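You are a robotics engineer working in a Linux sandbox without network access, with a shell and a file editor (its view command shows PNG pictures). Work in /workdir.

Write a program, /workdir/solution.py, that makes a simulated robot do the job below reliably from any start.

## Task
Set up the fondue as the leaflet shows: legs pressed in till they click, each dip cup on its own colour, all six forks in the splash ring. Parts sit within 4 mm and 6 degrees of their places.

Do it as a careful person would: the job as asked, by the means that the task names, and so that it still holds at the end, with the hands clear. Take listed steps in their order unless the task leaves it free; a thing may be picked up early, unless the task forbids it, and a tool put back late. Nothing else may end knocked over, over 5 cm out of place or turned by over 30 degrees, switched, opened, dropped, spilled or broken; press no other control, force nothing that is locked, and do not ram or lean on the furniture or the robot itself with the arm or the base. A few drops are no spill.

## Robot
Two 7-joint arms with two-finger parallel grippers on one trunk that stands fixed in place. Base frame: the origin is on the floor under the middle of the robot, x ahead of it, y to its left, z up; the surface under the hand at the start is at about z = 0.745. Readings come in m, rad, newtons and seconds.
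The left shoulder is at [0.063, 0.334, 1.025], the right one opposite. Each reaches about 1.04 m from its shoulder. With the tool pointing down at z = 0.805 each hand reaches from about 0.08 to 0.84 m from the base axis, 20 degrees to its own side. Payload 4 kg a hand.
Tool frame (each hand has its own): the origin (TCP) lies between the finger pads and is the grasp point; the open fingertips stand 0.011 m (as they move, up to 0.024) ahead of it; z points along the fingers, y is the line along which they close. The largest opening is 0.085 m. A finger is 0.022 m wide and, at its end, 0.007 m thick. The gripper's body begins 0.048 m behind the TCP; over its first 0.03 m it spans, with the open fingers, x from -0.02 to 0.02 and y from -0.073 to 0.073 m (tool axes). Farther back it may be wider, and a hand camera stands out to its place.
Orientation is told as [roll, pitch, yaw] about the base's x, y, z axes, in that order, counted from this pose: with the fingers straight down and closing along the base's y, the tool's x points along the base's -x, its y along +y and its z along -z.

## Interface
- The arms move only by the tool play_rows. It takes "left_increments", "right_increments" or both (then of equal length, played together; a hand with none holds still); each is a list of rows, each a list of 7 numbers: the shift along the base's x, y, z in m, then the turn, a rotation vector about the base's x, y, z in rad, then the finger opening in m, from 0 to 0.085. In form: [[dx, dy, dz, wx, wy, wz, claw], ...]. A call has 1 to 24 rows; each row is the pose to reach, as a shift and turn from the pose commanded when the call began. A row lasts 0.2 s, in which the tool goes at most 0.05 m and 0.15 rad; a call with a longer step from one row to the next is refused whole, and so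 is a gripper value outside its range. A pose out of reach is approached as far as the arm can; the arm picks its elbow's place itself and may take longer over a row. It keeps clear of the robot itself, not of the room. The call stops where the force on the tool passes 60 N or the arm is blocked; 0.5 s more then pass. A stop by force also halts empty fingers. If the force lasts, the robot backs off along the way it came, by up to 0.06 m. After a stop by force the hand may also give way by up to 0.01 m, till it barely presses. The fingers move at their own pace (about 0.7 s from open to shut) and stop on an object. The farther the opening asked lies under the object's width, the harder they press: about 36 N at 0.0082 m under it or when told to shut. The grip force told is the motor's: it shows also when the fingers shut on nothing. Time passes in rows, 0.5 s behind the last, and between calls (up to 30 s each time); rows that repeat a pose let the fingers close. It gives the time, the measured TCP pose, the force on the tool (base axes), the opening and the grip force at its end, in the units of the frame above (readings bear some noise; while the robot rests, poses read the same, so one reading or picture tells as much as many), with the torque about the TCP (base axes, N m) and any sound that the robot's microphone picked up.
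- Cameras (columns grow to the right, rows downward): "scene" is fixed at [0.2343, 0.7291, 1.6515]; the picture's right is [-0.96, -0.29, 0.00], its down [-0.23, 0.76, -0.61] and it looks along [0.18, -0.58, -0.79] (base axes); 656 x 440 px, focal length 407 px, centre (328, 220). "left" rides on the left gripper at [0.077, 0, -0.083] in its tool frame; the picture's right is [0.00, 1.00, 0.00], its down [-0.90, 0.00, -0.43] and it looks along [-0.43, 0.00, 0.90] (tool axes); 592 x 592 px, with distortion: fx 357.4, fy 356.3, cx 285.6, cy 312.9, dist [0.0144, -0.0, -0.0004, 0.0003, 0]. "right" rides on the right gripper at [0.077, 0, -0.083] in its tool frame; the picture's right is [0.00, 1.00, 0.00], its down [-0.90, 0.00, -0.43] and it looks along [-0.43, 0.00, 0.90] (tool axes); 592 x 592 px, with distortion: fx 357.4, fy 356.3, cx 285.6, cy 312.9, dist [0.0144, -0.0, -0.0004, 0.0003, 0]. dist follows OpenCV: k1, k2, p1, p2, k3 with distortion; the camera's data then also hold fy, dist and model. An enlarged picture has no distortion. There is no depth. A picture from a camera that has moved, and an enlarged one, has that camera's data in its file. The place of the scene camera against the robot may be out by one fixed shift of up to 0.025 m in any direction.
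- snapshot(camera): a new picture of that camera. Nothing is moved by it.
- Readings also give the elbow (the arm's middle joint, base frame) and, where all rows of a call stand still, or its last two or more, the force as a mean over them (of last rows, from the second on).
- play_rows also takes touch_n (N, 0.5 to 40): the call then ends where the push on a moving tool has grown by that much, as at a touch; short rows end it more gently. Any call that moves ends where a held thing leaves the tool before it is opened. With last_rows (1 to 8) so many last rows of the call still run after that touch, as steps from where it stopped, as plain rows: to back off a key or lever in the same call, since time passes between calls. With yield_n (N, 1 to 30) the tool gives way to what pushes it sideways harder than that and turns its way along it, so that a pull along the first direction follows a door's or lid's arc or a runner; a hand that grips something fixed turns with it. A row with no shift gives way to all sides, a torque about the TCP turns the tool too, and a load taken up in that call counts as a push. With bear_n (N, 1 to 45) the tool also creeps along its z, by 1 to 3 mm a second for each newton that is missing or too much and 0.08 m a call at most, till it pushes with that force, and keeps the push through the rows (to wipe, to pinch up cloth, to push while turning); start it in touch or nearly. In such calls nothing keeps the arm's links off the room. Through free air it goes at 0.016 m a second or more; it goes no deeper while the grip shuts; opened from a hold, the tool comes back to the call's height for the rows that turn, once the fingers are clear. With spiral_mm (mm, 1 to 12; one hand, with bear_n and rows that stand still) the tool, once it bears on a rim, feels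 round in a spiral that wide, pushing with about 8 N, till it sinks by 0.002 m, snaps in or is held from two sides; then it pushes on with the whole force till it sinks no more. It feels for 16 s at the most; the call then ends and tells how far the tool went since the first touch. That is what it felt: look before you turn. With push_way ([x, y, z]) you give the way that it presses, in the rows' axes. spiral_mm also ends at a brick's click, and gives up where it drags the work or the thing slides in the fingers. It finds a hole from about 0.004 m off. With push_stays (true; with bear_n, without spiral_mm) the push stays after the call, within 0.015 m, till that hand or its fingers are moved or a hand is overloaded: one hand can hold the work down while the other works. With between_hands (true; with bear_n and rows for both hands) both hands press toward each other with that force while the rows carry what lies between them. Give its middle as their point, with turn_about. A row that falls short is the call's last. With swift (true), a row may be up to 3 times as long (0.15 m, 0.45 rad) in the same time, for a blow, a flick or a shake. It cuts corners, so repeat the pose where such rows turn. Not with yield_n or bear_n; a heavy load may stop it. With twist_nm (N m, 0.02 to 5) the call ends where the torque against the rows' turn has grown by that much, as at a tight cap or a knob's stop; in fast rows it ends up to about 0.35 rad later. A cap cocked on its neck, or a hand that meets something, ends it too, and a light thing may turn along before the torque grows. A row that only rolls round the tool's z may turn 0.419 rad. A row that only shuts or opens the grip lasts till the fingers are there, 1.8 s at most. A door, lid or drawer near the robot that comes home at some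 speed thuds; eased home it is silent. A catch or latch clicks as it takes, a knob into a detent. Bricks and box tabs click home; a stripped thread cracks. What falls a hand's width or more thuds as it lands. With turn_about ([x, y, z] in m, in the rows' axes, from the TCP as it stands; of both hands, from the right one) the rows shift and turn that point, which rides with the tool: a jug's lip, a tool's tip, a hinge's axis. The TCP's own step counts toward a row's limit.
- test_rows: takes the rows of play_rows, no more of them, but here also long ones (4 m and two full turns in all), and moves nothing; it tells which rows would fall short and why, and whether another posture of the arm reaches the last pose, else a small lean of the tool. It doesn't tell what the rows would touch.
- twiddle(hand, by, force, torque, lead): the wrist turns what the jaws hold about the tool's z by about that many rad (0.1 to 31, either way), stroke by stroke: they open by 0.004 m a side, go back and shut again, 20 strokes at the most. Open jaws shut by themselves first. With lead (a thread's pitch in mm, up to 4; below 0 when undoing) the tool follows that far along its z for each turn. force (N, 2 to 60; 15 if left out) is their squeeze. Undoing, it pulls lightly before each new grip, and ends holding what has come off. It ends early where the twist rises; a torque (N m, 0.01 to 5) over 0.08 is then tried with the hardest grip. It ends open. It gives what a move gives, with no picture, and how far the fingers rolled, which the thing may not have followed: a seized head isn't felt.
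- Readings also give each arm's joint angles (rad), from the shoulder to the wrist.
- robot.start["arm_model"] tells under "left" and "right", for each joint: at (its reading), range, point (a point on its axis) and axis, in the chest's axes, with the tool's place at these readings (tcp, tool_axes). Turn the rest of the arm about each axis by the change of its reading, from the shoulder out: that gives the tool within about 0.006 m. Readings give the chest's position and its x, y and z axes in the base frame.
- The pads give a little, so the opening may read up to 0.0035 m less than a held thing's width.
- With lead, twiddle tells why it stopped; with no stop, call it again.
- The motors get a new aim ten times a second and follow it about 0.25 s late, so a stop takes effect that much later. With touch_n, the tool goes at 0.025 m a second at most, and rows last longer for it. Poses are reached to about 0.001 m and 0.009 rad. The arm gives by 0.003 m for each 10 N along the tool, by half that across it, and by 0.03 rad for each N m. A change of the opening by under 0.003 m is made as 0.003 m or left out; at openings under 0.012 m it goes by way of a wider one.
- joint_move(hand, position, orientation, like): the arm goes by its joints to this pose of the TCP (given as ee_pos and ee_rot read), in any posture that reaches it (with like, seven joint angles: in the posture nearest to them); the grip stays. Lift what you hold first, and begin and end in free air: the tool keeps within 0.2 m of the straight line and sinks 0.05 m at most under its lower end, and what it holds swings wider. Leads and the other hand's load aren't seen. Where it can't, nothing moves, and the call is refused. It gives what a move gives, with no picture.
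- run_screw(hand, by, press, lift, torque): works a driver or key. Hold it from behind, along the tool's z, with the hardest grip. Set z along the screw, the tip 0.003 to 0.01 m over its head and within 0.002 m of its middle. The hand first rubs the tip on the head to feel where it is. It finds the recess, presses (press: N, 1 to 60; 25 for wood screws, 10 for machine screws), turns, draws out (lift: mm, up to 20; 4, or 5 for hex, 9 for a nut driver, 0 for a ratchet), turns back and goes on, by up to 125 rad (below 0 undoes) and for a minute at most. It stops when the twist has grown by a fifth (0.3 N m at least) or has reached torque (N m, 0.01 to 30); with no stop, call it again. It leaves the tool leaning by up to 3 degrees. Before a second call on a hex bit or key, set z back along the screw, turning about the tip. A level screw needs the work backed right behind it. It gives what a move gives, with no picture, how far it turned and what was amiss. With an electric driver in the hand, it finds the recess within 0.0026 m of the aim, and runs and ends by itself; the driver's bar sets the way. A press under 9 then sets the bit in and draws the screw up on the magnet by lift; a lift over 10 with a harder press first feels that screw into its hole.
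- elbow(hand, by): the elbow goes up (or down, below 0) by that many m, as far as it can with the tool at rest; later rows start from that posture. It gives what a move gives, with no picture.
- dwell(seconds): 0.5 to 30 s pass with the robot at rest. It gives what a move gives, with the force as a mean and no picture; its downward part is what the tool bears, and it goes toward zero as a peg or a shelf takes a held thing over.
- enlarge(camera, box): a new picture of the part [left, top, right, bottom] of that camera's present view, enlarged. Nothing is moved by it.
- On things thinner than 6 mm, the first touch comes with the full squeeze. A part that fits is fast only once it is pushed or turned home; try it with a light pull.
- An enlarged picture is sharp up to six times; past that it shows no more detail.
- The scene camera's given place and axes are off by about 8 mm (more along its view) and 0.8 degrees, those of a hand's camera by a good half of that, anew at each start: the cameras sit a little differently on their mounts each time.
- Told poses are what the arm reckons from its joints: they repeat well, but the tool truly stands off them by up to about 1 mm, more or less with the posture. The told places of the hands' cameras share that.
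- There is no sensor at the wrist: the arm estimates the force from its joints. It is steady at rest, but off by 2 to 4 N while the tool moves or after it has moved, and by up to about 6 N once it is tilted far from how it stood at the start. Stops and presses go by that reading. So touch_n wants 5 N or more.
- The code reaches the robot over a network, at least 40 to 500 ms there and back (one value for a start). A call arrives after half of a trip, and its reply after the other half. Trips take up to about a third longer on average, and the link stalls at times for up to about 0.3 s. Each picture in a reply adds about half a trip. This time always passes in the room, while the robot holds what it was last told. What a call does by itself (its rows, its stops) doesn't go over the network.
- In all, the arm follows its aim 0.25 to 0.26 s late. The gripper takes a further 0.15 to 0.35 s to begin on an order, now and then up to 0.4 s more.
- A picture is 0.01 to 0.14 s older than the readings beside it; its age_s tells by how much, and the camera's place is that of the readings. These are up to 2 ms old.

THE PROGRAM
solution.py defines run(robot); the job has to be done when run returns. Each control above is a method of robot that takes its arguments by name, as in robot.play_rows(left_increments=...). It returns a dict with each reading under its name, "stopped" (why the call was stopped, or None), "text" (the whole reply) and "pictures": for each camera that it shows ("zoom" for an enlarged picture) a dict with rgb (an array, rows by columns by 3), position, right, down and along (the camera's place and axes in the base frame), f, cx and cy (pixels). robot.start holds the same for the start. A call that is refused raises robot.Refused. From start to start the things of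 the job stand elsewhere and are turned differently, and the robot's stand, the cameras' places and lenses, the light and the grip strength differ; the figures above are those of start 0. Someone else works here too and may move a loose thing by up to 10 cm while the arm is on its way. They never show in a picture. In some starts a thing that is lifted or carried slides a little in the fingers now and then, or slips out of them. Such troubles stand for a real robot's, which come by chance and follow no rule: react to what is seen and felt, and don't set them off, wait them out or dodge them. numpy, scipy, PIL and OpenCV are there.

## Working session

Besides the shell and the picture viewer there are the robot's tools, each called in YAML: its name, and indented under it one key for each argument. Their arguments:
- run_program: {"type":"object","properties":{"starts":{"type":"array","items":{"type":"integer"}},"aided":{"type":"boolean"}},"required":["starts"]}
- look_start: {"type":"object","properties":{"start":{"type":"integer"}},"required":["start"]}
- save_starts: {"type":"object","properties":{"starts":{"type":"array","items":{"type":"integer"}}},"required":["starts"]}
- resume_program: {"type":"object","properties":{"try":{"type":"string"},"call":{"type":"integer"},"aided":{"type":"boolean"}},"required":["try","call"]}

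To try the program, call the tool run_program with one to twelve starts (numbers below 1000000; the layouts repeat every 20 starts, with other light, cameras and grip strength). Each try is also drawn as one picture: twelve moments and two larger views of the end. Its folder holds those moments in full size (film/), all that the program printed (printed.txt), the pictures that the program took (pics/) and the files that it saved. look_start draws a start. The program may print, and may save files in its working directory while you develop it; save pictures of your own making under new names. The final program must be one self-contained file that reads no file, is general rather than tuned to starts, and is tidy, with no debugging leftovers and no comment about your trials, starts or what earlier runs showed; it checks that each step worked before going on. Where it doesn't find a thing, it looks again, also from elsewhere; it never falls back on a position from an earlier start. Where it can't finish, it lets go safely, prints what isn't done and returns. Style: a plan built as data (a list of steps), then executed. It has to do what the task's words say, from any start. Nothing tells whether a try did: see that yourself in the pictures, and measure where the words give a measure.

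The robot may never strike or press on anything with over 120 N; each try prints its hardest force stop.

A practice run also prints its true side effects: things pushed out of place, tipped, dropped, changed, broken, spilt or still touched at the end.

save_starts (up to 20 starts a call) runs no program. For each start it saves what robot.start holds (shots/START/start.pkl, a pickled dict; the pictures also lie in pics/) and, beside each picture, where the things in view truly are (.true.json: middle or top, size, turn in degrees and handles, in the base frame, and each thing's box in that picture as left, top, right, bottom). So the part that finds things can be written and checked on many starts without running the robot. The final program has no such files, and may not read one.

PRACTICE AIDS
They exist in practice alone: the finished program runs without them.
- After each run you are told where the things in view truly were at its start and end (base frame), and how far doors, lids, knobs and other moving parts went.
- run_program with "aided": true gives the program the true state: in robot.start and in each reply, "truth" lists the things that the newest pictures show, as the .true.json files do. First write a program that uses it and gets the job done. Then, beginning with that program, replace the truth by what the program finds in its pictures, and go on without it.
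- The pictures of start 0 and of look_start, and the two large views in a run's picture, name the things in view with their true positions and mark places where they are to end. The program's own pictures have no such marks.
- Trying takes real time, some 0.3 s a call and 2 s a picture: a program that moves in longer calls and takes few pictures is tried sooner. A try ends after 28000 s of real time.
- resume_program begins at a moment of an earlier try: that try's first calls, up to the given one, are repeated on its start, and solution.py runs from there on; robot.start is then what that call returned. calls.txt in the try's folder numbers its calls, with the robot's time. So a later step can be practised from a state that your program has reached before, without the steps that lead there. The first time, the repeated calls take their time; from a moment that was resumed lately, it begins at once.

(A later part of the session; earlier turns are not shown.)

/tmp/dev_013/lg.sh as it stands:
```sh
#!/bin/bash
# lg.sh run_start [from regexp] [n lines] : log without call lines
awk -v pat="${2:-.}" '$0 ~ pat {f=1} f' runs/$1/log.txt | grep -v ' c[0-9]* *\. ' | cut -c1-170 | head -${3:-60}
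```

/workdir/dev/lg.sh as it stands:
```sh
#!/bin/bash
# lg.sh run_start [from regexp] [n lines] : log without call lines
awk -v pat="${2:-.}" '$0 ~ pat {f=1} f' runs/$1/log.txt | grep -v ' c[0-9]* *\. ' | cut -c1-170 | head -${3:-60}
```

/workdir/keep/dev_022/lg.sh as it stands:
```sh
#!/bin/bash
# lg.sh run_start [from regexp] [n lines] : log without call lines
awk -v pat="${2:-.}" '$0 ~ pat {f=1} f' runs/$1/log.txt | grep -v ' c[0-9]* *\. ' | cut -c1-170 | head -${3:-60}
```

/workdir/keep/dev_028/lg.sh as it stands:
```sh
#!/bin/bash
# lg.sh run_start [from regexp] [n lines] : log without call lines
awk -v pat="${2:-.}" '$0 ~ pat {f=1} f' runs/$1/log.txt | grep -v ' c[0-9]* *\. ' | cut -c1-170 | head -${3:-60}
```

run_program:
  starts: [52,53,54,55,56,57,58,59]

```text
start 52: the program ran to its end; ended at 652 s after 358 calls; force stops 0; side effects: none; picture: runs/029_start52/film.png
truly, at the start (base frame, m): fondue board middle [0.559, 0.06, 0.755], turned -90.0 degrees; burner cup middle [0.405, 0.135, 0.762], turned 91.0 degrees; flame regulator middle [0.508, 0.343, 0.756], turned 167.0 degrees; pot ring middle [0.557, 0.516, 0.751], turned 13.0 degrees; fondue pot middle [0.52, -0.284, 0.787], turned 80.0 degrees; splash ring middle [0.793, 0.526, 0.756], turned 146.0 degrees; fondue fork middle [0.64, -0.15, 0.842], turned -90.0 degrees; fondue fork middle [0.64, -0.195, 0.842], turned -90.0 degrees; fondue fork middle [0.64, -0.24, 0.842], turned -90.0 degrees; fondue fork middle [0.69, -0.15, 0.842], turned -90.0 degrees; fondue fork middle [0.69, -0.195, 0.842], turned -90.0 degrees; fondue fork middle [0.69, -0.24, 0.842], turned -90.0 degrees; green dip cup middle [0.738, 0.062, 0.765], turned -56.0 degrees; yellow dip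 cup middle [0.755, -0.055, 0.765], turned 37.0 degrees; blue dip cup middle [0.73, 0.196, 0.765], turned -167.0 degrees; white dip cup middle [0.804, -0.206, 0.765], turned -156.0 degrees
truly, at the end (base frame, m): fondue board middle [0.559, 0.06, 0.755], turned -90.0 degrees; burner cup middle [0.558, 0.059, 0.77], turned 91.0 degrees; flame regulator middle [0.559, 0.059, 0.79], turned 151.0 degrees; pot ring middle [0.572, 0.06, 0.827], turned -90.0 degrees; fondue pot middle [0.573, 0.023, 0.869], turned -69.0 degrees; splash ring middle [0.558, 0.059, 0.916], turned 30.0 degrees; fondue fork middle [0.558, 0.013, 0.928], turned -105.0 degrees; fondue fork middle [0.598, 0.036, 0.928], turned -59.0 degrees; fondue fork middle [0.518, 0.037, 0.928], turned -45.0 degrees; green dip cup middle [0.508, 0.182, 0.773], turned -10.0 degrees; yellow dip cup middle [0.509, -0.062, 0.773], turned 112.0 degrees; blue dip cup middle [0.608, 0.182, 0.773], turned 179.0 degrees; white dip cup middle [0.609, -0.062, 0.773], turned -36.0 degrees; stand leg middle [0.635, 0.06, 0.793], turned -96.0 degrees; stand leg middle [0.52, 0.125, 0.793], turned -111.0 degrees
The fondue is set up.

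start 53: the program ran to its end; ended at 687 s after 360 calls; force stops 0; side effects: none; picture: runs/029_start53/film.png
truly, at the start (base frame, m): fondue board middle [0.407, -0.055, 0.755], turned -85.0 degrees; burner cup middle [0.288, 0.213, 0.762], turned -112.0 degrees; flame regulator middle [0.389, 0.167, 0.756], turned 102.0 degrees; pot ring middle [0.334, 0.388, 0.751], turned 112.0 degrees; fondue pot middle [0.332, -0.335, 0.787], turned 8.0 degrees; splash ring middle [0.555, 0.388, 0.756], turned 145.0 degrees; fondue fork middle [0.492, -0.28, 0.842], turned -90.0 degrees; fondue fork middle [0.492, -0.325, 0.842], turned -90.0 degrees; fondue fork middle [0.492, -0.37, 0.842], turned -90.0 degrees; fondue fork middle [0.542, -0.28, 0.842], turned -90.0 degrees; fondue fork middle [0.542, -0.325, 0.842], turned -90.0 degrees; fondue fork middle [0.542, -0.37, 0.842], turned -90.0 degrees; green dip cup middle [0.584, -0.203, 0.765], turned 5.0 degrees; yellow dip cup middle [0.586, -0.06, 0.765], turned -71.0 degrees; blue dip cup middle [0.717, 0.212, 0.765], turned 31.0 degrees; white dip cup middle [0.62, -0.303, 0.765], turned -19.0 degrees
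truly, at the end (base frame, m): fondue board middle [0.407, -0.055, 0.755], turned -85.0 degrees; burner cup middle [0.407, -0.055, 0.77], turned -137.0 degrees; pot ring middle [0.4, -0.045, 0.827], turned 35.0 degrees; fondue pot middle [0.423, -0.091, 0.869], turned -65.0 degrees; splash ring middle [0.407, -0.055, 0.916], turned 95.0 degrees; fondue fork middle [0.368, -0.081, 0.928], turned -115.0 degrees; fondue fork middle [0.444, -0.028, 0.928], turned -56.0 degrees; fondue fork middle [0.365, -0.035, 0.928], turned -26.0 degrees; fondue fork middle [0.448, -0.075, 0.928], turned -70.0 degrees; fondue fork middle [0.41, -0.1, 0.928], turned 20.0 degrees; fondue fork middle [0.402, -0.009, 0.928], turned -40.0 degrees; green dip cup middle [0.347, 0.063, 0.773], turned 55.0 degrees; yellow dip cup middle [0.367, -0.18, 0.773], turned -126.0 degrees; blue dip cup middle [0.448, 0.071, 0.773], turned 6.0 degrees; white dip cup middle [0.467, -0.172, 0.773], turned 106.0 degrees; stand leg middle [0.364, 0.008, 0.793], turned -120.0 degrees
The fondue is set up.

start 54: the program ran to its end; ended at 683 s after 378 calls; force stops 0; side effects: none; picture: runs/029_start54/film.png
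truly, at the start (base frame, m): fondue board middle [0.41, 0.08, 0.755], turned -90.0 degrees; burner cup middle [0.297, 0.322, 0.762], turned -61.0 degrees; flame regulator middle [0.395, 0.333, 0.756], turned -102.0 degrees; pot ring middle [0.34, 0.481, 0.751], turned 85.0 degrees; fondue pot middle [0.346, -0.235, 0.787], turned -1.0 degrees; splash ring middle [0.59, 0.471, 0.756], turned -141.0 degrees; fondue fork middle [0.49, -0.15, 0.842], turned -90.0 degrees; fondue fork middle [0.49, -0.195, 0.842], turned -90.0 degrees; fondue fork middle [0.49, -0.24, 0.842], turned -90.0 degrees; fondue fork middle [0.54, -0.15, 0.842], turned -90.0 degrees; fondue fork middle [0.54, -0.195, 0.842], turned -90.0 degrees; fondue fork middle [0.54, -0.24, 0.842], turned -90.0 degrees; green dip cup middle [0.594, 0.158, 0.765], turned -167.0 degrees; yellow dip cup middle [0.585, 0.052, 0.765], turned -162.0 degrees; blue dip cup middle [0.256, 0.226, 0.765], turned -75.0 degrees; white dip cup middle [0.632, -0.113, 0.765], turned -67.0 degrees
truly, at the end (base frame, m): fondue board middle [0.41, 0.08, 0.755], turned -90.0 degrees; pot ring middle [0.404, 0.091, 0.827], turned 30.0 degrees; fondue pot middle [0.424, 0.041, 0.869], turned -70.0 degrees; splash ring middle [0.411, 0.079, 0.916], turned 150.0 degrees; fondue fork middle [0.37, 0.056, 0.928], turned -135.0 degrees; fondue fork middle [0.41, 0.033, 0.928], turned 15.0 degrees; fondue fork middle [0.45, 0.056, 0.928], turned -60.0 degrees; green dip cup middle [0.36, 0.202, 0.773], turned -167.0 degrees; yellow dip cup middle [0.361, -0.042, 0.773], turned -132.0 degrees; blue dip cup middle [0.46, 0.202, 0.773], turned -60.0 degrees; white dip cup middle [0.46, -0.042, 0.773], turned -82.0 degrees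; stand leg middle [0.372, 0.146, 0.793], turned -120.0 degrees; fork stand middle [0.515, -0.195, 0.791], turned -90.0 degrees
flame regulator: the part has slipped out of the fingers
The fondue is set up.

start 55: the program ran to its end; ended at 569 s after 349 calls; force stops 0; side effects: none; picture: runs/029_start55/film.png
truly, at the start (base frame, m): fondue board middle [0.46, 0.08, 0.755], turned -90.0 degrees; burner cup middle [0.324, 0.345, 0.762], turned -158.0 degrees; flame regulator middle [0.309, 0.163, 0.756], turned -97.0 degrees; pot ring middle [0.459, 0.509, 0.751], turned 95.0 degrees; fondue pot middle [0.419, -0.293, 0.787], turned -81.0 degrees; splash ring middle [0.687, 0.486, 0.756], turned -105.0 degrees; fondue fork middle [0.605, -0.153, 0.842], turned -65.0 degrees; fondue fork middle [0.624, -0.193, 0.842], turned -65.0 degrees; fondue fork middle [0.643, -0.234, 0.842], turned -65.0 degrees; fondue fork middle [0.65, -0.131, 0.842], turned -65.0 degrees; fondue fork middle [0.669, -0.172, 0.842], turned -65.0 degrees; fondue fork middle [0.688, -0.213, 0.842], turned -65.0 degrees; green dip cup middle [0.644, -0.015, 0.765], turned -66.0 degrees; yellow dip cup middle [0.632, 0.089, 0.765], turned -124.0 degrees; blue dip cup middle [0.627, 0.186, 0.765], turned 169.0 degrees; white dip cup middle [0.311, 0.066, 0.765], turned -78.0 degrees
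truly, at the end (base frame, m): fondue board middle [0.46, 0.08, 0.755], turned -90.0 degrees; pot ring middle [0.454, 0.091, 0.827], turned 30.0 degrees; fondue pot middle [0.474, 0.042, 0.869], turned -69.0 degrees; splash ring middle [0.46, 0.08, 0.916], turned -150.0 degrees; fondue fork middle [0.419, 0.058, 0.928], turned -20.0 degrees; fondue fork middle [0.459, 0.127, 0.928], turned -95.0 degrees; fondue fork middle [0.42, 0.103, 0.928], turned -20.0 degrees; fondue fork middle [0.499, 0.104, 0.928], turned -35.0 degrees; fondue fork middle [0.46, 0.035, 0.928], turned -50.0 degrees; fondue fork middle [0.499, 0.057, 0.928], turned -5.0 degrees; green dip cup middle [0.409, 0.202, 0.773], turned -36.0 degrees; yellow dip cup middle [0.411, -0.042, 0.773], turned -109.0 degrees; blue dip cup middle [0.51, 0.202, 0.773], turned 154.0 degrees; white dip cup middle [0.51, -0.042, 0.773], turned -77.0 degrees; stand leg middle [0.422, 0.014, 0.793], turned -120.0 degrees; stand leg middle [0.422, 0.146, 0.793], turned -105.0 degrees
The fondue is set up.

start 56: the program ran to its end; ended at 602 s after 353 calls; force stops 0; side effects: none; picture: runs/029_start56/film.png
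truly, at the start (base frame, m): fondue board middle [0.41, 0.13, 0.755], turned -90.0 degrees; burner cup middle [0.257, 0.238, 0.762], turned -76.0 degrees; flame regulator middle [0.259, 0.345, 0.756], turned 81.0 degrees; pot ring middle [0.366, 0.537, 0.751], turned 78.0 degrees; fondue pot middle [0.36, -0.199, 0.787], turned 85.0 degrees; splash ring middle [0.606, 0.532, 0.756], turned -72.0 degrees; fondue fork middle [0.486, -0.099, 0.842], turned -97.0 degrees; fondue fork middle [0.48, -0.143, 0.842], turned -97.0 degrees; fondue fork middle [0.475, -0.188, 0.842], turned -97.0 degrees; fondue fork middle [0.536, -0.105, 0.842], turned -97.0 degrees; fondue fork middle [0.53, -0.15, 0.842], turned -97.0 degrees; fondue fork middle [0.524, -0.194, 0.842], turned -97.0 degrees; green dip cup middle [0.621, 0.029, 0.765], turned 24.0 degrees; yellow dip cup middle [0.558, 0.179, 0.765], turned -83.0 degrees; blue dip cup middle [0.636, 0.172, 0.765], turned -98.0 degrees; white dip cup middle [0.632, -0.159, 0.765], turned 0.0 degrees
truly, at the end (base frame, m): fondue board middle [0.41, 0.13, 0.755], turned -90.0 degrees; fondue pot middle [0.424, 0.093, 0.869], turned -70.0 degrees; splash ring middle [0.409, 0.13, 0.916], turned -90.0 degrees; fondue fork middle [0.448, 0.107, 0.928], turned -23.0 degrees; fondue fork middle [0.369, 0.108, 0.928], turned -68.0 degrees; fondue fork middle [0.369, 0.154, 0.928], turned -158.0 degrees; fondue fork middle [0.408, 0.084, 0.928], turned 7.0 degrees; green dip cup middle [0.36, 0.253, 0.773], turned 39.0 degrees; yellow dip cup middle [0.361, 0.008, 0.773], turned -67.0 degrees; blue dip cup middle [0.46, 0.252, 0.773], turned -83.0 degrees; white dip cup middle [0.46, 0.008, 0.773], turned -15.0 degrees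; stand leg middle [0.372, 0.064, 0.793], turned 178.0 degrees; fork stand middle [0.505, -0.146, 0.791], turned -97.0 degrees
The fondue is set up.

start 57: the program ran to its end; ended at 657 s after 353 calls; force stops 0; side effects: none; picture: runs/029_start57/film.png
truly, at the start (base frame, m): fondue board middle [0.441, 0.035, 0.755], turned -88.0 degrees; burner cup middle [0.275, 0.187, 0.762], turned -5.0 degrees; flame regulator middle [0.658, 0.365, 0.756], turned 161.0 degrees; pot ring middle [0.331, 0.414, 0.751], turned -177.0 degrees; fondue pot middle [0.333, -0.286, 0.787], turned -70.0 degrees; splash ring middle [0.514, 0.5, 0.756], turned 76.0 degrees; fondue fork middle [0.483, -0.212, 0.842], turned -74.0 degrees; fondue fork middle [0.495, -0.255, 0.842], turned -74.0 degrees; fondue fork middle [0.507, -0.298, 0.842], turned -74.0 degrees; fondue fork middle [0.531, -0.198, 0.842], turned -74.0 degrees; fondue fork middle [0.543, -0.242, 0.842], turned -74.0 degrees; fondue fork middle [0.555, -0.285, 0.842], turned -74.0 degrees; green dip cup middle [0.633, -0.185, 0.765], turned -92.0 degrees; yellow dip cup middle [0.267, 0.015, 0.765], turned -28.0 degrees; blue dip cup middle [0.625, -0.108, 0.765], turned 18.0 degrees; white dip cup middle [0.632, 0.055, 0.765], turned 154.0 degrees
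truly, at the end (base frame, m): fondue board middle [0.441, 0.035, 0.755], turned -88.0 degrees; pot ring middle [0.435, 0.023, 0.827], turned 152.0 degrees; fondue pot middle [0.457, -0.002, 0.869], turned -67.0 degrees; splash ring middle [0.44, 0.035, 0.916], turned 32.0 degrees; fondue fork middle [0.481, 0.014, 0.928], turned -57.0 degrees; fondue fork middle [0.442, -0.011, 0.928], turned 33.0 degrees; fondue fork middle [0.438, 0.081, 0.928], turned -27.0 degrees; fondue fork middle [0.401, 0.011, 0.928], turned -117.0 degrees; fondue fork middle [0.479, 0.059, 0.928], turned -42.0 degrees; fondue fork middle [0.4, 0.057, 0.928], turned 3.0 degrees; green dip cup middle [0.387, 0.155, 0.773], turned 1.0 degrees; yellow dip cup middle [0.396, -0.089, 0.773], turned 34.0 degrees; blue dip cup middle [0.487, 0.158, 0.773], turned -39.0 degrees; white dip cup middle [0.496, -0.086, 0.773], turned 126.0 degrees; stand leg middle [0.406, -0.033, 0.793], turned -132.0 degrees; fork stand middle [0.519, -0.248, 0.791], turned -74.0 degrees
The fondue is set up.

start 58: the program ran to its end; ended at 684 s after 369 calls; force stops 0; side effects: none; picture: runs/029_start58/film.png
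truly, at the start (base frame, m): fondue board middle [0.388, -0.041, 0.755], turned -95.0 degrees; burner cup middle [0.297, 0.188, 0.762], turned 126.0 degrees; flame regulator middle [0.393, 0.237, 0.756], turned -139.0 degrees; pot ring middle [0.407, 0.454, 0.751], turned 71.0 degrees; fondue pot middle [0.309, -0.465, 0.787], turned -77.0 degrees; splash ring middle [0.677, 0.391, 0.756], turned -94.0 degrees; fondue fork middle [0.462, -0.252, 0.842], turned -94.0 degrees; fondue fork middle [0.459, -0.296, 0.842], turned -94.0 degrees; fondue fork middle [0.456, -0.341, 0.842], turned -94.0 degrees; fondue fork middle [0.512, -0.255, 0.842], turned -94.0 degrees; fondue fork middle [0.509, -0.3, 0.842], turned -94.0 degrees; fondue fork middle [0.505, -0.345, 0.842], turned -94.0 degrees; green dip cup middle [0.55, -0.041, 0.765], turned -110.0 degrees; yellow dip cup middle [0.647, 0.271, 0.765], turned 80.0 degrees; blue dip cup middle [0.587, 0.092, 0.765], turned -48.0 degrees; white dip cup middle [0.64, -0.229, 0.765], turned 63.0 degrees
truly, at the end (base frame, m): fondue board middle [0.388, -0.041, 0.755], turned -95.0 degrees; burner cup middle [0.388, -0.042, 0.77], turned 121.0 degrees; pot ring middle [0.383, -0.03, 0.827], turned 25.0 degrees; fondue pot middle [0.399, -0.079, 0.869], turned -76.0 degrees; splash ring middle [0.388, -0.041, 0.916], turned -155.0 degrees; fondue fork middle [0.425, -0.067, 0.928], turned -25.0 degrees; fondue fork middle [0.429, -0.021, 0.928], turned 5.0 degrees; fondue fork middle [0.392, 0.005, 0.928], turned 21.0 degrees; fondue fork middle [0.383, -0.087, 0.928], turned 5.0 degrees; fondue fork middle [0.346, -0.06, 0.928], turned -85.0 degrees; fondue fork middle [0.35, -0.014, 0.928], turned -24.0 degrees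; green dip cup middle [0.349, 0.085, 0.773], turned -100.0 degrees; yellow dip cup middle [0.328, -0.159, 0.773], turned 90.0 degrees; blue dip cup middle [0.449, 0.076, 0.773], turned -54.0 degrees; white dip cup middle [0.428, -0.167, 0.773], turned 58.0 degrees; stand leg middle [0.464, -0.048, 0.793], turned -114.0 degrees
The fondue is set up.

start 59: the program ran to its end; ended at 637 s after 349 calls; force stops 0; side effects: none; picture: runs/029_start59/film.png
truly, at the start (base frame, m): fondue board middle [0.432, 0.118, 0.755], turned -90.0 degrees; burner cup middle [0.303, 0.383, 0.762], turned 82.0 degrees; flame regulator middle [0.637, 0.508, 0.756], turned 83.0 degrees; pot ring middle [0.35, 0.58, 0.751], turned 94.0 degrees; fondue pot middle [0.363, -0.238, 0.787], turned -87.0 degrees; splash ring middle [0.518, 0.528, 0.756], turned 178.0 degrees; fondue fork middle [0.538, -0.149, 0.842], turned -99.0 degrees; fondue fork middle [0.531, -0.194, 0.842], turned -99.0 degrees; fondue fork middle [0.524, -0.238, 0.842], turned -99.0 degrees; fondue fork middle [0.587, -0.157, 0.842], turned -99.0 degrees; fondue fork middle [0.58, -0.201, 0.842], turned -99.0 degrees; fondue fork middle [0.573, -0.246, 0.842], turned -99.0 degrees; green dip cup middle [0.626, -0.015, 0.765], turned 79.0 degrees; yellow dip cup middle [0.629, 0.188, 0.765], turned 18.0 degrees; blue dip cup middle [0.483, 0.394, 0.765], turned 50.0 degrees; white dip cup middle [0.683, -0.103, 0.765], turned 171.0 degrees
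truly, at the end (base frame, m): fondue board middle [0.432, 0.118, 0.755], turned -90.0 degrees; burner cup middle [0.433, 0.118, 0.77], turned 37.0 degrees; flame regulator middle [0.433, 0.118, 0.79], turned 31.0 degrees; pot ring middle [0.426, 0.129, 0.827], turned 30.0 degrees; fondue pot middle [0.447, 0.081, 0.869], turned -69.0 degrees; splash ring middle [0.432, 0.118, 0.916], turned 150.0 degrees; fondue fork middle [0.432, 0.164, 0.928], turned -29.0 degrees; fondue fork middle [0.472, 0.141, 0.928], turned -43.0 degrees; fondue fork middle [0.392, 0.095, 0.928], turned -113.0 degrees; fondue fork middle [0.392, 0.141, 0.928], turned -2.0 degrees; fondue fork middle [0.471, 0.094, 0.928], turned -59.0 degrees; fondue fork middle [0.432, 0.072, 0.928], turned 7.0 degrees; green dip cup middle [0.382, 0.241, 0.773], turned 94.0 degrees; yellow dip cup middle [0.383, -0.004, 0.773], turned 32.0 degrees; blue dip cup middle [0.482, 0.241, 0.773], turned 35.0 degrees; white dip cup middle [0.483, -0.003, 0.773], turned -169.0 degrees
The fondue is set up.
```

View /workdir/runs/029_start54/film.png

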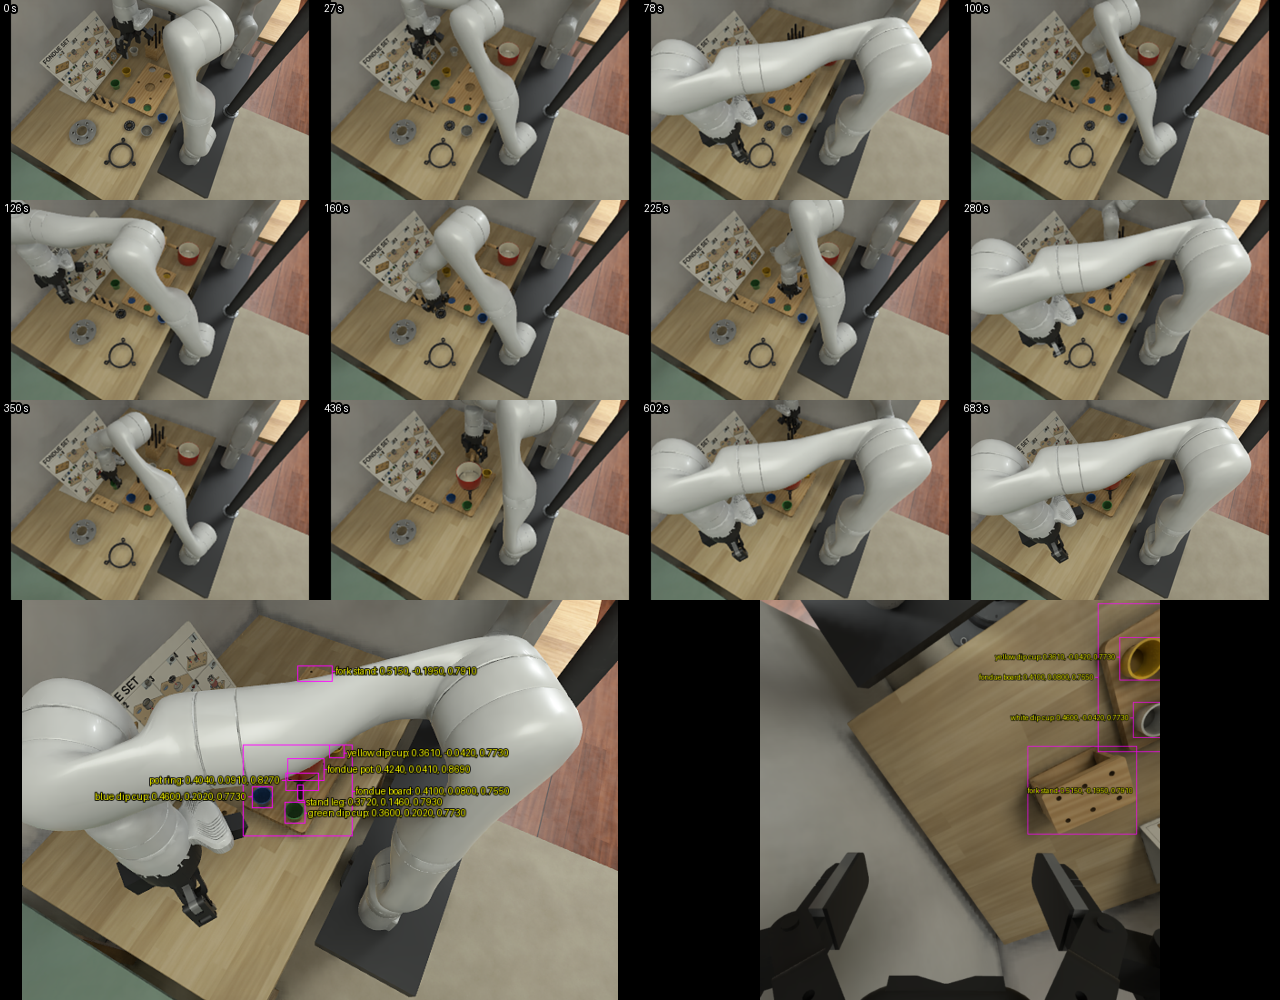

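```bash
cd /workdir; python3 dev/stack.py 029 | cut -c1-130; for s in 52 53 54 55 56 57 58 59; do echo == $s; dev/lg.sh 029_start$s 'PRINT|INSPECT4|REFUSED|Traceback' 20 | cut -c1-170; done
```

```text
029_start52 r ring [ 0.1 -0.4] ring2 [ 0.3 -1.0] letgo [-0.1 -0.6] z 81.8 pot [ 0.2 -0.8] splash [ 0.9 -1.5] | toward hand -0.1 si
029_start53 r ring [0.1 0.0] ring2 [ 0.6 -0.2] letgo [0.1 0.0] z 82.3 pot [-0.1  0.2] splash [0.0 0.2] | toward hand -0.1 side -0.
029_start54 l ring [-0.2  0.0] ring2 [-0.3  0.0] letgo [ 0.0 -0.2] z 82.2 pot [-0.2 -0.5] splash [ 0.6 -0.2] | toward hand -0.2 si
029_start55 r ring [0.2 0.2] ring2 [0.8 0.2] letgo [ 0.3 -0.5] z 81.8 pot [ 0.2 -0.7] splash [ 0.8 -0.4] | toward hand 0.2 side -0
029_start56 r ring [0.1 0.2] ring2 [ 0.6 -0.7] letgo [-0.1 -0.5] z 81.4 pot [-0.3 -0.4] splash [-0.7  0.1] | toward hand -0.1 side
029_start57 r ring [-0.1  0.2] ring2 [0.4 0.2] letgo [1.1 0.6] z 81.7 pot [0.4 0.6] splash [-0.3  1.0] | toward hand 0.1 side 0.7 
029_start58 r ring [0.2 0.2] ring2 [ 0.1 -0.1] letgo [0.5 0.3] z 82.1 pot [0.2 0.4] splash [0.2 0.5] | toward hand -0.2 side 0.2 l
029_start59 l ring [0.3 0.1] ring2 [0.7 0.1] letgo [-0.3  0.8] z 81.9 pot [0.5 0.0] splash [-0.6  0.4] | toward hand -1.1 side 0.1
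== 52
 415.4 c225    INSPECT4 POT  True sure 0.69 off [ 0.5  1.1 -0.1] dyaw 0.2 tilt 0.3 [61, 62, 63, 64]
 415.4 c225 STEP splash ring 0.0s [793.6 526.5 745. ] yaw 26.3 tilt 0.0 left cost 1.4 lean 20->20 w 57 seat [559.5  59.9 904.9] yaw -89.7 tilt 0.0
 437.6 c230    locate SPLASH_RING sure 0.84 d [ 0.  -0.8  0. ] dyaw 0.0 [793.6 525.7 745. ] yaw 26.4 tilt 0.0 [65]
 451.1 c237    load 0.83 0.50 slid [-0.   1.1 -0.7] turned deg [ 0.1 -0.1  0. ] foot [-0.   1.1 -0.7] [66]
 451.1 c237    host 0.67 [559.9  60.3 826.7] yaw -69.3 tilt 0.3 
 454.9 c239    let go at [559.7  59.9 904.7] yaw -89.8 tilt 0.3 level 159.7
 457.3 c242    inspect SPLASH_RING  True sure 0.76 off [ 0.2  0.1 -0.5] dyaw -0.2 tilt 0.1 [67]
 457.3 c242 STEP fork 1 0.3s [ 640.8 -149.9  757. ] yaw 0.0 tilt 0.0 right cost 2.2 lean 20->20 w 14 seat [559.3 105.7 843.5] yaw 60.1 tilt 0.0
 466.1 c246    locate FORK sure 0.82 d [ 0.5 -0.3  0. ] dyaw -0.0 [ 641.3 -150.2  757. ] yaw 0.0 tilt 0.0 [68]
 478.4 c254    load 0.91 0.91 slid [-0.6  0.4  0.2] turned deg [0.2 0.5 0. ] foot [ 0.8 -0.1 -0.3] [69, 70]
 478.4 c254    host 0.69 [560.2  59.2 904.4] yaw -90.1 tilt 0.1 [69]
 484.5 c256    let go at [561.2 105.6 843.3] yaw 59.8 tilt 0.4 level 98.3
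 487.5 c259    inspect FORK  True sure 0.86 off [-0.2 -0.3 -0.5]  tilt 0.7 [71]
 487.5 c259 STEP fork 2 0.2s [ 641. -195.  757.] yaw 0.0 tilt 0.0 right cost 1.4 lean 10->10 w 14 seat [519.9  82.4 843.5] yaw 59.9 tilt 0.0
 491.5 c262    locate FORK sure 0.84 d [ 0.4 -0.4 -0. ] dyaw -0.0 [ 641.4 -195.3  757. ] yaw 0.0 tilt 0.0 [72]
 503.6 c270    load 0.83 0.81 slid [ 0.2  0.4 -0.5] turned deg [ 0.3  0.2 -0. ] foot [ 0.7 -0.6 -0.6] [73, 74]
 503.6 c270    host 0.97 0.94 0.70 [560.   59.  904.4] yaw -89.9 tilt 0.1 [73]
 509.9 c272    let go at [519.7  82.1 843.9] yaw 60.0 tilt 0.1 level 98.9
 512.5 c275    inspect FORK  True sure 0.71 off [ 0.4  0.2 -0.4]  tilt 0.3 [75]
 512.5 c275 STEP fork 3 0.2s [ 641.1 -240.2  757. ] yaw -0.0 tilt 0.0 right cost 2.1 lean 20->20 w 14 seat [599.2  82.2 843.5] yaw 15.1 tilt 0.0
== 53
 442.5 c227    INSPECT4 POT  True sure 0.77 off [-0.1  0.2 -0. ] dyaw 0.1 tilt 0.2 [63, 64, 65, 66]
 442.5 c227 STEP splash ring 0.0s [555.3 387.6 745. ] yaw 25.4 tilt 0.0 left cost 0.5 lean 0->0 w 57 seat [406.4 -55.3 904.9] yaw -25.4 tilt 0.0
 463.3 c232    locate SPLASH_RING sure 0.78 d [-0.2 -0.1  0. ] dyaw -0.1 [555.1 387.5 745. ] yaw 25.3 tilt 0.0 [67]
 476.3 c239    load 0.88 0.88 slid [ 0.2  0.2 -0.8] turned deg [0.1 0.2 0. ] foot [ 0.3  0.1 -0.8] [68]
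 476.3 c239    host 1.00 1.00 0.97 [406.3 -54.9 826.8] yaw -65.4 tilt 0.2 
 480.5 c241    let go at [406.9 -55.  904.9] yaw -25.6 tilt 0.2 level 159.9
 483.3 c244    inspect SPLASH_RING  True sure 0.82 off [ 0.3  0.1 -0.2] dyaw -0.2 tilt 0.2 [69]
 483.3 c244 STEP fork 1 0.3s [ 542.5 -370.9  757. ] yaw 0.0 tilt 0.0 right cost 1.0 lean 0->0 w 14 seat [402.9  -9.1 843.5] yaw 49.5 tilt 0.0
 492.2 c248    locate FORK sure 0.86 d [-0.6  0.6 -0. ] dyaw -0.0 [ 541.9 -370.3  757. ] yaw 0.0 tilt 0.0 [70]
 505.5 c256    load 0.85 0.81 slid [-0.4 -0.3  0.4] turned deg [-0.1  0.2  0. ] foot [ 0.3 -0.1  0.4] [71, 72]
 505.5 c256    host 0.99 0.99 0.61 [406.5 -55.3 904.7] yaw -25.4 tilt 0.2 [71]
 512.5 c258    let go at [402.7  -9.1 842.9] yaw 49.6 tilt 0.2 level 97.9
 515.5 c261    inspect FORK  True sure 0.85 off [ 0.1  0.2 -0.6]  tilt 0.4 [73]
 515.5 c261 STEP fork 2 0.3s [ 491.8 -371.3  757. ] yaw 0.0 tilt 0.0 right cost 0.1 lean 0->0 w 14 seat [365.  -35.4 843.5] yaw 64.6 tilt 0.0
 519.3 c263    locate FORK sure 0.87 d [-0.1  0.5 -0. ] dyaw 0.0 [ 491.7 -370.8  757. ] yaw 0.0 tilt 0.0 [74]
 532.6 c271    load 0.70 0.73 slid [-0.2  0.2  0.3] turned deg [-0.3  0.2  0. ] foot [0.3 1.  0.3] [75, 76]
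 532.6 c271    host 0.97 0.95 0.70 [406.1 -55.4 904.7] yaw -25.6 tilt 0.2 [75]
 539.7 c273    let go at [364.6 -35.7 842.9] yaw 64.3 tilt 0.0 level 97.9
 543.1 c276    inspect FORK  True sure 0.69 off [-0.5 -0.5 -0.1]  tilt 0.1 [77]
 543.1 c276 STEP fork 3 0.2s [ 491.5 -325.7  757. ] yaw -0.0 tilt 0.0 right cost 1.2 lean 0->0 w 14 seat [444.  -29.4 843.5] yaw 34.4 tilt 0.0
== 54
 116.7 c57 PRINT flame regulator: the part has slipped out of the fingers
 142.7 c75      review REGULATOR  False sure 0.23 off [0. 0. 0.] dyaw 0.0 tilt 0.0 
 142.7 c75 STOCK 1.6s 30 37 new: REG(472,296 s0.83) | old: CUPb(256,225 s0.95) CUPy(585,51 s0.92) CUPw(633,-113 s0.91) CUPg(594,158 s0.81) POT(352,480 s0.81) LEG(586,284 
 142.7 c75 STEP flame regulator 0.1s [472.1 296.3 745. ] yaw -0.0 tilt 0.0 left cost 1.3 lean 0->0 w 28 seat [410.3  80.3 780. ] yaw -60.0 tilt 0.0
 159.7 c80    locate REGULATOR sure 0.89 d [-0.1  0.5  0. ] dyaw -0.0 [472.  296.8 745. ] yaw -0.0 tilt 0.0 [38]
 171.0 c87    load 0.71 0.69 slid [-0.4  0.2 -0.8] turned deg [-0.3  0.4  3.5] foot [-0.3  0.2 -0.8] [39]
 171.0 c87    host 0.97 0.97 0.58 [410.8  80.6 752.8] yaw -29.7 tilt 0.1 
 174.9 c89    let go at [410.1  80.1 780.6] yaw -60.0 tilt 0.2 level 35.6
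 177.6 c92    inspect REGULATOR  True sure 0.90 off [-0.4  0.2  0.1] dyaw -0.4 tilt 0.5 [40]
 177.6 c92 STEP leg 1 0.2s [585.6 283.8 749.1] yaw 0.0 tilt 0.3 left cost 0.1 lean 0->0 w 14 seat [372.4  14.  753. ] yaw -59.9 tilt 0.0
 182.7 c96    locate LEG sure 0.79 d [-0.2  0.3  0. ] dyaw -0.0 [585.4 284.1 749.1] yaw 0.0 tilt 0.3 [41]
 194.2 c103    load 0.72 0.70 slid [ 0.8  0.2 -1.5] turned deg [-0.3 -0.   0. ] foot [ 0.8  0.5 -1.5] [42, 43]
 194.2 c103    host 0.93 0.93 [409.8  80.  745. ] yaw -89.9 tilt 0.0 
 201.2 c106    let go at [372.4  13.7 756. ] yaw -59.9 tilt 0.2 level 11.0
 204.2 c109    inspect LEG  True sure 0.84 off [0.  0.1 0.5]  tilt 0.3 [44]
 204.2 c109 STEP leg 2 0.1s [535.5 283.7 749. ] yaw 0.0 tilt 0.3 left cost 0.0 lean 0->0 w 14 seat [371.7 145.7 753. ] yaw -29.9 tilt 0.0
 207.3 c111    locate LEG sure 0.80 d [-0.3  0.3  0. ] dyaw 0.0 [535.2 284.  749. ] yaw 0.0 tilt 0.3 [45]
 218.2 c118    load 0.82 0.81 slid [ 0.7 -0.1 -1.2] turned deg [-0.1  0.1  0. ] foot [ 0.8  0.  -1.2] [46, 47]
 218.2 c118    host 0.99 0.99 [410.4  80.2 745. ] yaw -89.9 tilt 0.0 
 224.8 c121    let go at [372.5 145.7 755.5] yaw -30.0 tilt 0.1 level 10.5
== 55
 345.5 c217    INSPECT4 POT  True sure 0.75 off [-0.5 -0.9 -0. ] dyaw 0.5 tilt 0.2 [61, 62, 63, 64]
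 345.5 c217 STEP splash ring 0.0s [686.9 486.9 745. ] yaw 13.8 tilt 0.0 left cost 0.3 lean 0->0 w 57 seat [460.1  79.7 904.9] yaw -30.0 tilt 0.0
 365.4 c222    locate SPLASH_RING sure 0.77 d [-0.6 -0.5  0. ] dyaw 0.9 [686.3 486.4 745. ] yaw 14.8 tilt 0.0 [65]
 376.9 c229    load 0.82 0.82 slid [ 0.3 -0.1 -0.3] turned deg [-0.1  0.1  0.1] foot [ 0.4 -0.  -0.3] [66]
 376.9 c229    host 1.00 1.00 0.87 [459.4  79.8 826.8] yaw -69.4 tilt 0.2 
 380.4 c231    let go at [460.2  80.3 904.6] yaw -30.2 tilt 0.2 level 159.6
 382.8 c234    inspect SPLASH_RING  True sure 0.79 off [ 0.6 -0.1 -0. ] dyaw -0.3 tilt 0.2 [67]
 382.8 c234 STEP fork 1 0.2s [ 643.8 -233.8  757. ] yaw -0.0 tilt 0.0 right cost 1.8 lean 10->10 w 14 seat [420.6 103.5 843.5] yaw 44.9 tilt 0.0
 393.2 c238    locate FORK sure 0.81 d [-0.2 -0.1 -0. ] dyaw 0.0 [ 643.6 -233.9  757. ] yaw -0.0 tilt 0.0 [68]
 405.3 c246    load 0.77 0.75 slid [ 1.1  0.5 -1.7] turned deg [ 0.2 -0.2 -0. ] foot [ 0.6 -0.2 -1.8] [69, 70]
 405.3 c246    host 1.00 1.00 0.74 [460.7  80.  904.9] yaw -30.2 tilt 0.2 [69]
 411.3 c248    let go at [421.2 103.3 845.1] yaw 44.8 tilt 0.2 level 100.1
 413.9 c251    inspect FORK  True sure 0.68 off [ 0.2 -0.4  0.2]  tilt 0.2 [71]
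 413.9 c251 STEP fork 2 0.3s [ 624.6 -193.   757. ] yaw -0.0 tilt 0.0 right cost 1.7 lean 10->10 w 14 seat [460.7 126.  843.5] yaw -30.2 tilt 0.0
 416.6 c253    locate FORK sure 0.78 d [-0.2 -0.7  0. ] dyaw 0.0 [ 624.4 -193.6  757. ] yaw 0.0 tilt 0.0 [72]
 430.2 c261    load 0.76 0.75 slid [ 0.7  0.2 -0.4] turned deg [ 0.2 -0.1  0. ] foot [ 0.4 -0.4 -0.4] [73, 74]
 430.2 c261    host 0.96 0.96 0.69 [460.4  80.2 904.9] yaw -30.4 tilt 0.2 [73]
 436.3 c263    let go at [460.  126.4 844. ] yaw -30.5 tilt 0.2 level 99.0
 439.1 c266    inspect FORK  True sure 0.78 off [-0.8  0.4 -0.3]  tilt 0.1 [75]
 439.1 c266 STEP fork 3 0.2s [ 605.2 -152.2  757. ] yaw 0.0 tilt 0.0 right cost 0.4 lean 0->0 w 14 seat [420.2  57.5 843.5] yaw 44.6 tilt 0.0
== 56
 377.5 c221    INSPECT4 POT  True sure 0.74 off [-0.2  0.4 -0.2] dyaw -0.1 tilt 0.2 [61, 62, 63, 64]
 377.5 c221 STEP splash ring 0.0s [605.5 531.5 745. ] yaw -11.8 tilt 0.0 left cost 0.2 lean 0->0 w 57 seat [409.  129.7 904.9] yaw -30.0 tilt 0.0
 396.6 c226    locate SPLASH_RING sure 0.79 d [ 0.5 -0.2  0. ] dyaw 0.1 [605.9 531.3 745. ] yaw -11.7 tilt 0.0 [65]
 407.6 c233    load 0.90 0.89 slid [-0.   0.7 -0.8] turned deg [-0.   0.2 -0.1] foot [ 0.   0.7 -0.8] [66]
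 407.6 c233    host 0.94 0.94 0.74 [409.1 129.9 826.6] yaw -70.2 tilt 0.2 
 411.3 c235    let go at [408.9 130.3 904.8] yaw -30.0 tilt 0.1 level 159.8
 413.6 c238    inspect SPLASH_RING  True sure 0.83 off [-0.2  0.4 -0.2] dyaw -0.1 tilt 0.3 [67]
 413.6 c238 STEP fork 1 0.4s [485.  -98.7 757. ] yaw -0.0 tilt 0.0 left cost 1.7 lean 20->20 w 14 seat [408.9 176.  843.5] yaw -60.1 tilt 0.0
 421.2 c241    locate FORK sure 0.81 d [-0.6 -0.6  0. ] dyaw 0.0 [484.5 -99.3 757. ] yaw -0.0 tilt 0.0 [68]
 435.7 c249    load 0.54 0.55 slid [ 0.1  0.3 -0.2] turned deg [0.2 0.1 0. ] foot [ 0.4 -0.2 -0.1] [69, 70]
 435.7 c249    host 1.00 1.00 0.63 [408.6 130.2 904.7] yaw -30.7 tilt 0.3 [69]
 441.8 c251    let go at [409.6 175.7 843.3] yaw -60.7 tilt 0.1 level 98.3
 444.5 c254    inspect FORK  True sure 0.84 off [0.2 0.1 0.2]  tilt 0.0 [71]
 444.5 c254 STEP fork 2 0.3s [ 534.6 -105.5  757. ] yaw -0.0 tilt 0.0 left cost 1.2 lean 10->10 w 14 seat [369.2 153.4 843.5] yaw -60.7 tilt 0.0
 450.5 c257    locate FORK sure 0.83 d [-0.4 -0.1 -0. ] dyaw -0.0 [ 534.2 -105.6  757. ] yaw -0.0 tilt 0.0 [72]
 464.6 c265    load 0.78 0.77 slid [ 0.5  0.7 -0.8] turned deg [0.3 0.1 0. ] foot [ 0.7 -0.1 -0.8] [73, 74]
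 464.6 c265    host 0.98 0.98 0.69 [408.6 130.  904.7] yaw -30.8 tilt 0.3 [73]
 470.5 c267    let go at [369.2 152.8 844. ] yaw -60.9 tilt 0.2 level 99.0
 473.1 c270    inspect FORK  True sure 0.84 off [-0.3  0.2 -0.1]  tilt 0.1 [75]
 473.1 c270 STEP fork 3 0.3s [ 523.1 -194.4  757. ] yaw -0.0 tilt 0.0 right cost 2.5 lean 20->20 w 14 seat [448.8 152.1 843.5] yaw -0.8 tilt 0.0
== 57
 411.8 c220    INSPECT4 POT  True sure 0.72 off [ 0.1  0.9 -0.2] dyaw 0.9 tilt 0.4 [61, 62, 63, 64]
 411.8 c220 STEP splash ring 0.0s [514.3 501.3 745. ] yaw 17.1 tilt 0.0 left cost 0.4 lean 0->0 w 57 seat [441.5  35.4 904.9] yaw -27.7 tilt 0.0
 432.2 c225    locate SPLASH_RING sure 0.78 d [-0.3 -0.2  0. ] dyaw -0.6 [513.9 501.1 745. ] yaw 16.5 tilt 0.0 [65]
 445.4 c232    load 0.83 0.83 slid [ 0.1  0.5 -0.6] turned deg [ 0.   0.2 -0.1] foot [ 0.2  0.5 -0.6] [66]
 445.4 c232    host 0.94 0.94 0.53 [441.3  35.9 826.6] yaw -67.0 tilt 0.4 
 449.8 c234    let go at [440.8  35.6 904.8] yaw -27.5 tilt 0.2 level 159.8
 452.6 c237    inspect SPLASH_RING  True sure 0.75 off [0.5 0.3 0. ] dyaw 0.1 tilt 0.2 [67]
 452.6 c237 STEP fork 1 0.3s [ 507.7 -297.8  757. ] yaw -0.0 tilt 0.0 right cost 1.3 lean 0->0 w 14 seat [439.1  81.5 843.5] yaw 47.5 tilt 0.0
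 461.6 c241    locate FORK sure 0.84 d [ 0.2 -0.7 -0. ] dyaw 0.0 [ 507.9 -298.5  757. ] yaw -0.0 tilt 0.0 [68]
 475.0 c249    load 0.84 0.88 slid [ 0.4  0.5 -0.4] turned deg [0.1 0.1 0. ] foot [ 0.5  0.3 -0.4] [69, 70]
 475.0 c249    host 0.96 0.96 0.66 [440.8  35.8 904.9] yaw -27.6 tilt 0.2 [69]
 482.2 c251    let go at [438.4  81.6 843.9] yaw 47.3 tilt 0.1 level 98.9
 485.2 c254    inspect FORK  True sure 0.85 off [-0.6 -0.1 -0.5]  tilt 0.2 [71]
 485.2 c254 STEP fork 2 0.3s [ 555.7 -284.5  757. ] yaw 0.0 tilt 0.0 right cost 0.2 lean 0->0 w 14 seat [400.1  56.9 843.5] yaw 77.4 tilt 0.0
 488.9 c256    locate FORK sure 0.87 d [ 0.2 -0.8  0. ] dyaw 0.0 [ 555.9 -285.3  757. ] yaw 0.0 tilt 0.0 [72]
 502.1 c264    load 0.82 0.75 slid [ 1.   0.6 -1.3] turned deg [ 0.2 -0.2 -0. ] foot [ 0.3  0.2 -1.3] [73, 74]
 502.1 c264    host 1.00 1.00 0.71 [441.   35.9 904.9] yaw -27.6 tilt 0.2 [73]
 509.1 c266    let go at [399.8  57.4 844.6] yaw 77.3 tilt 0.2 level 99.6
 512.1 c269    inspect FORK  True sure 0.77 off [-0.2  0.3 -0.2]  tilt 0.4 [75]
 512.1 c269 STEP fork 3 0.2s [ 543.8 -241.1  757. ] yaw -0.0 tilt 0.0 right cost 1.4 lean 0->0 w 14 seat [479.8  60.3 843.5] yaw 32.4 tilt 0.0
== 58
 437.2 c236    INSPECT4 POT  True sure 0.67 off [0.8 1.1 0.2] dyaw -0.9 tilt 0.3 [69, 70, 71, 72]
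 437.2 c236 STEP splash ring 0.0s [677.5 391.7 745. ] yaw 24.4 tilt 0.0 left cost 0.5 lean 0->0 w 57 seat [388.5 -40.7 904.9] yaw -35.1 tilt 0.0
 457.9 c241    locate SPLASH_RING sure 0.76 d [-0.6 -0.1  0. ] dyaw 1.9 [676.9 391.6 745. ] yaw 26.4 tilt 0.0 [73]
 470.5 c248    load 0.73 0.38 slid [ 0.4  0.3 -0.9] turned deg [ 0.1  0.1 -0.1] foot [ 0.4  0.2 -0.9] [74]
 470.5 c248    host 1.00 1.00 0.73 [388.7 -40.  827. ] yaw -75.8 tilt 0.3 
 474.5 c250    let go at [388.3 -40.8 905.1] yaw -35.0 tilt 0.1 level 160.1
 477.3 c253    inspect SPLASH_RING  True sure 0.74 off [-0.2 -0.3 -0.2] dyaw -0.1 tilt 0.2 [75]
 477.3 c253 STEP fork 1 0.3s [ 456.1 -342.1  757. ] yaw 0.0 tilt 0.0 right cost 1.5 lean 10->10 w 14 seat [392.2   4.9 843.5] yaw 114.9 tilt 0.0
 489.2 c257    locate FORK sure 0.77 d [-0.2 -0.7 -0. ] dyaw 0.0 [ 455.9 -342.9  757. ] yaw 0.0 tilt 0.0 [76]
 503.1 c265    load 0.72 0.73 slid [-0.2  0.5 -0. ] turned deg [0.  0.1 0. ] foot [0.2 0.3 0. ] [77, 78]
 503.1 c265    host 1.00 1.00 0.61 [388.5 -40.6 904.7] yaw -35.4 tilt 0.2 [77]
 509.6 c267    let go at [392.5   5.2 843.2] yaw 114.7 tilt 0.0 level 98.2
 512.6 c270    inspect FORK  True sure 0.82 off [ 0.   0.5 -0.8]  tilt 0.1 [79]
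 512.6 c270 STEP fork 2 0.3s [ 505.9 -345.5  757. ] yaw 0.0 tilt 0.0 right cost 0.1 lean 0->0 w 14 seat [351.  -14.  843.5] yaw 69.6 tilt 0.0
 516.1 c272    locate FORK sure 0.83 d [-0.3 -0.4 -0. ] dyaw -0.0 [ 505.6 -345.9  757. ] yaw 0.0 tilt 0.0 [80]
 528.9 c280    load 0.69 0.64 slid [-0.5  0.4  0.6] turned deg [0.1 0.3 0. ] foot [0.4 0.1 0.6] [81, 82]
 528.9 c280    host 0.99 0.99 0.70 [387.6 -40.7 904.7] yaw -35.2 tilt 0.2 [81]
 535.6 c282    let go at [350.5 -14.3 842.6] yaw 69.8 tilt 0.1 level 97.6
 538.8 c285    inspect FORK  True sure 0.66 off [-0.3 -0.2 -0.5]  tilt 0.2 [83]
 538.8 c285 STEP fork 3 0.2s [ 458.8 -297.1  757. ] yaw 0.0 tilt 0.0 right cost 1.3 lean 10->10 w 14 seat [429.4 -21.5 843.5] yaw 99.8 tilt 0.0
== 59
 395.5 c220    INSPECT4 POT  True sure 0.74 off [ 0.4 -0.6 -0.3] dyaw 0.1 tilt 0.4 [61, 62, 63, 64]
 395.5 c220 STEP splash ring 0.0s [516.7 527.9 745. ] yaw -1.5 tilt 0.0 left cost 0.1 lean 0->0 w 57 seat [431.5 118.8 904.9] yaw -29.7 tilt 0.0
 401.6 c224    locate SPLASH_RING sure 0.77 d [ 0.6 -0.4  0. ] dyaw -0.2 [517.4 527.5 745. ] yaw -1.7 tilt 0.0 [65]
 414.2 c231    load 0.87 0.87 slid [-0.1  0.6 -0.7] turned deg [0.3 0.1 0. ] foot [-0.1  0.5 -0.7] [66]
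 414.2 c231    host 0.00 [431.7 118.6 826.5] yaw -69.6 tilt 0.4 
 418.5 c233    let go at [431.6 118.7 904.9] yaw -29.7 tilt 0.3 level 159.9
 421.2 c236    inspect SPLASH_RING  True sure 0.79 off [-0.1 -0.1  0.2] dyaw -0.0 tilt 0.3 [67]
 421.2 c236 STEP fork 1 0.4s [ 536.6 -149.1  757. ] yaw 0.0 tilt 0.0 right cost 2.5 lean 10->10 w 14 seat [431.  164.8 843.5] yaw 75.3 tilt 0.0
 442.9 c240    locate FORK sure 0.85 d [ 0.3  0.5 -0. ] dyaw -0.0 [ 536.9 -148.6  757. ] yaw 0.0 tilt 0.0 [68]
 456.7 c248    load 0.89 0.89 slid [-0.3  0.2 -0.3] turned deg [0.2 0.2 0. ] foot [ 0.1 -0.2 -0.3] [69, 70]
 456.7 c248    host 0.98 0.98 0.72 [430.4 119.2 905.1] yaw -29.6 tilt 0.3 [69]
 463.7 c250    let go at [430.4 165.7 843.4] yaw 75.2 tilt 0.3 level 98.4
 466.8 c253    inspect FORK  True sure 0.89 off [-0.2  0.4 -0.1]  tilt 0.2 [71]
 466.8 c253 STEP fork 2 0.3s [ 586.2 -156.5  757. ] yaw 0.0 tilt 0.0 right cost 1.2 lean 0->0 w 14 seat [390.7 141.7 843.5] yaw 90.4 tilt 0.0
 472.1 c256    locate FORK sure 0.86 d [ 0.1 -0.4 -0. ] dyaw -0.0 [ 586.3 -156.9  757. ] yaw -0.0 tilt 0.0 [72]
 486.5 c264    load 0.86 0.81 slid [ 1.   0.4 -1.7] turned deg [-0.  -0.3 -0. ] foot [ 0.2  0.4 -1.7] [73, 74]
 486.5 c264    host 0.98 0.98 0.75 [431.5 118.9 905.1] yaw -29.6 tilt 0.3 [73]
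 493.4 c266    let go at [391.7 141.8 845. ] yaw 90.4 tilt 0.2 level 100.0
 496.4 c269    inspect FORK  True sure 0.77 off [ 0.2 -0.1 -0.2]  tilt 0.2 [75]
 496.4 c269 STEP fork 3 0.3s [ 530.  -193.5  757. ] yaw 0.0 tilt 0.0 right cost 2.5 lean 10->10 w 14 seat [471.3 142.  843.5] yaw 60.4 tilt 0.0
```

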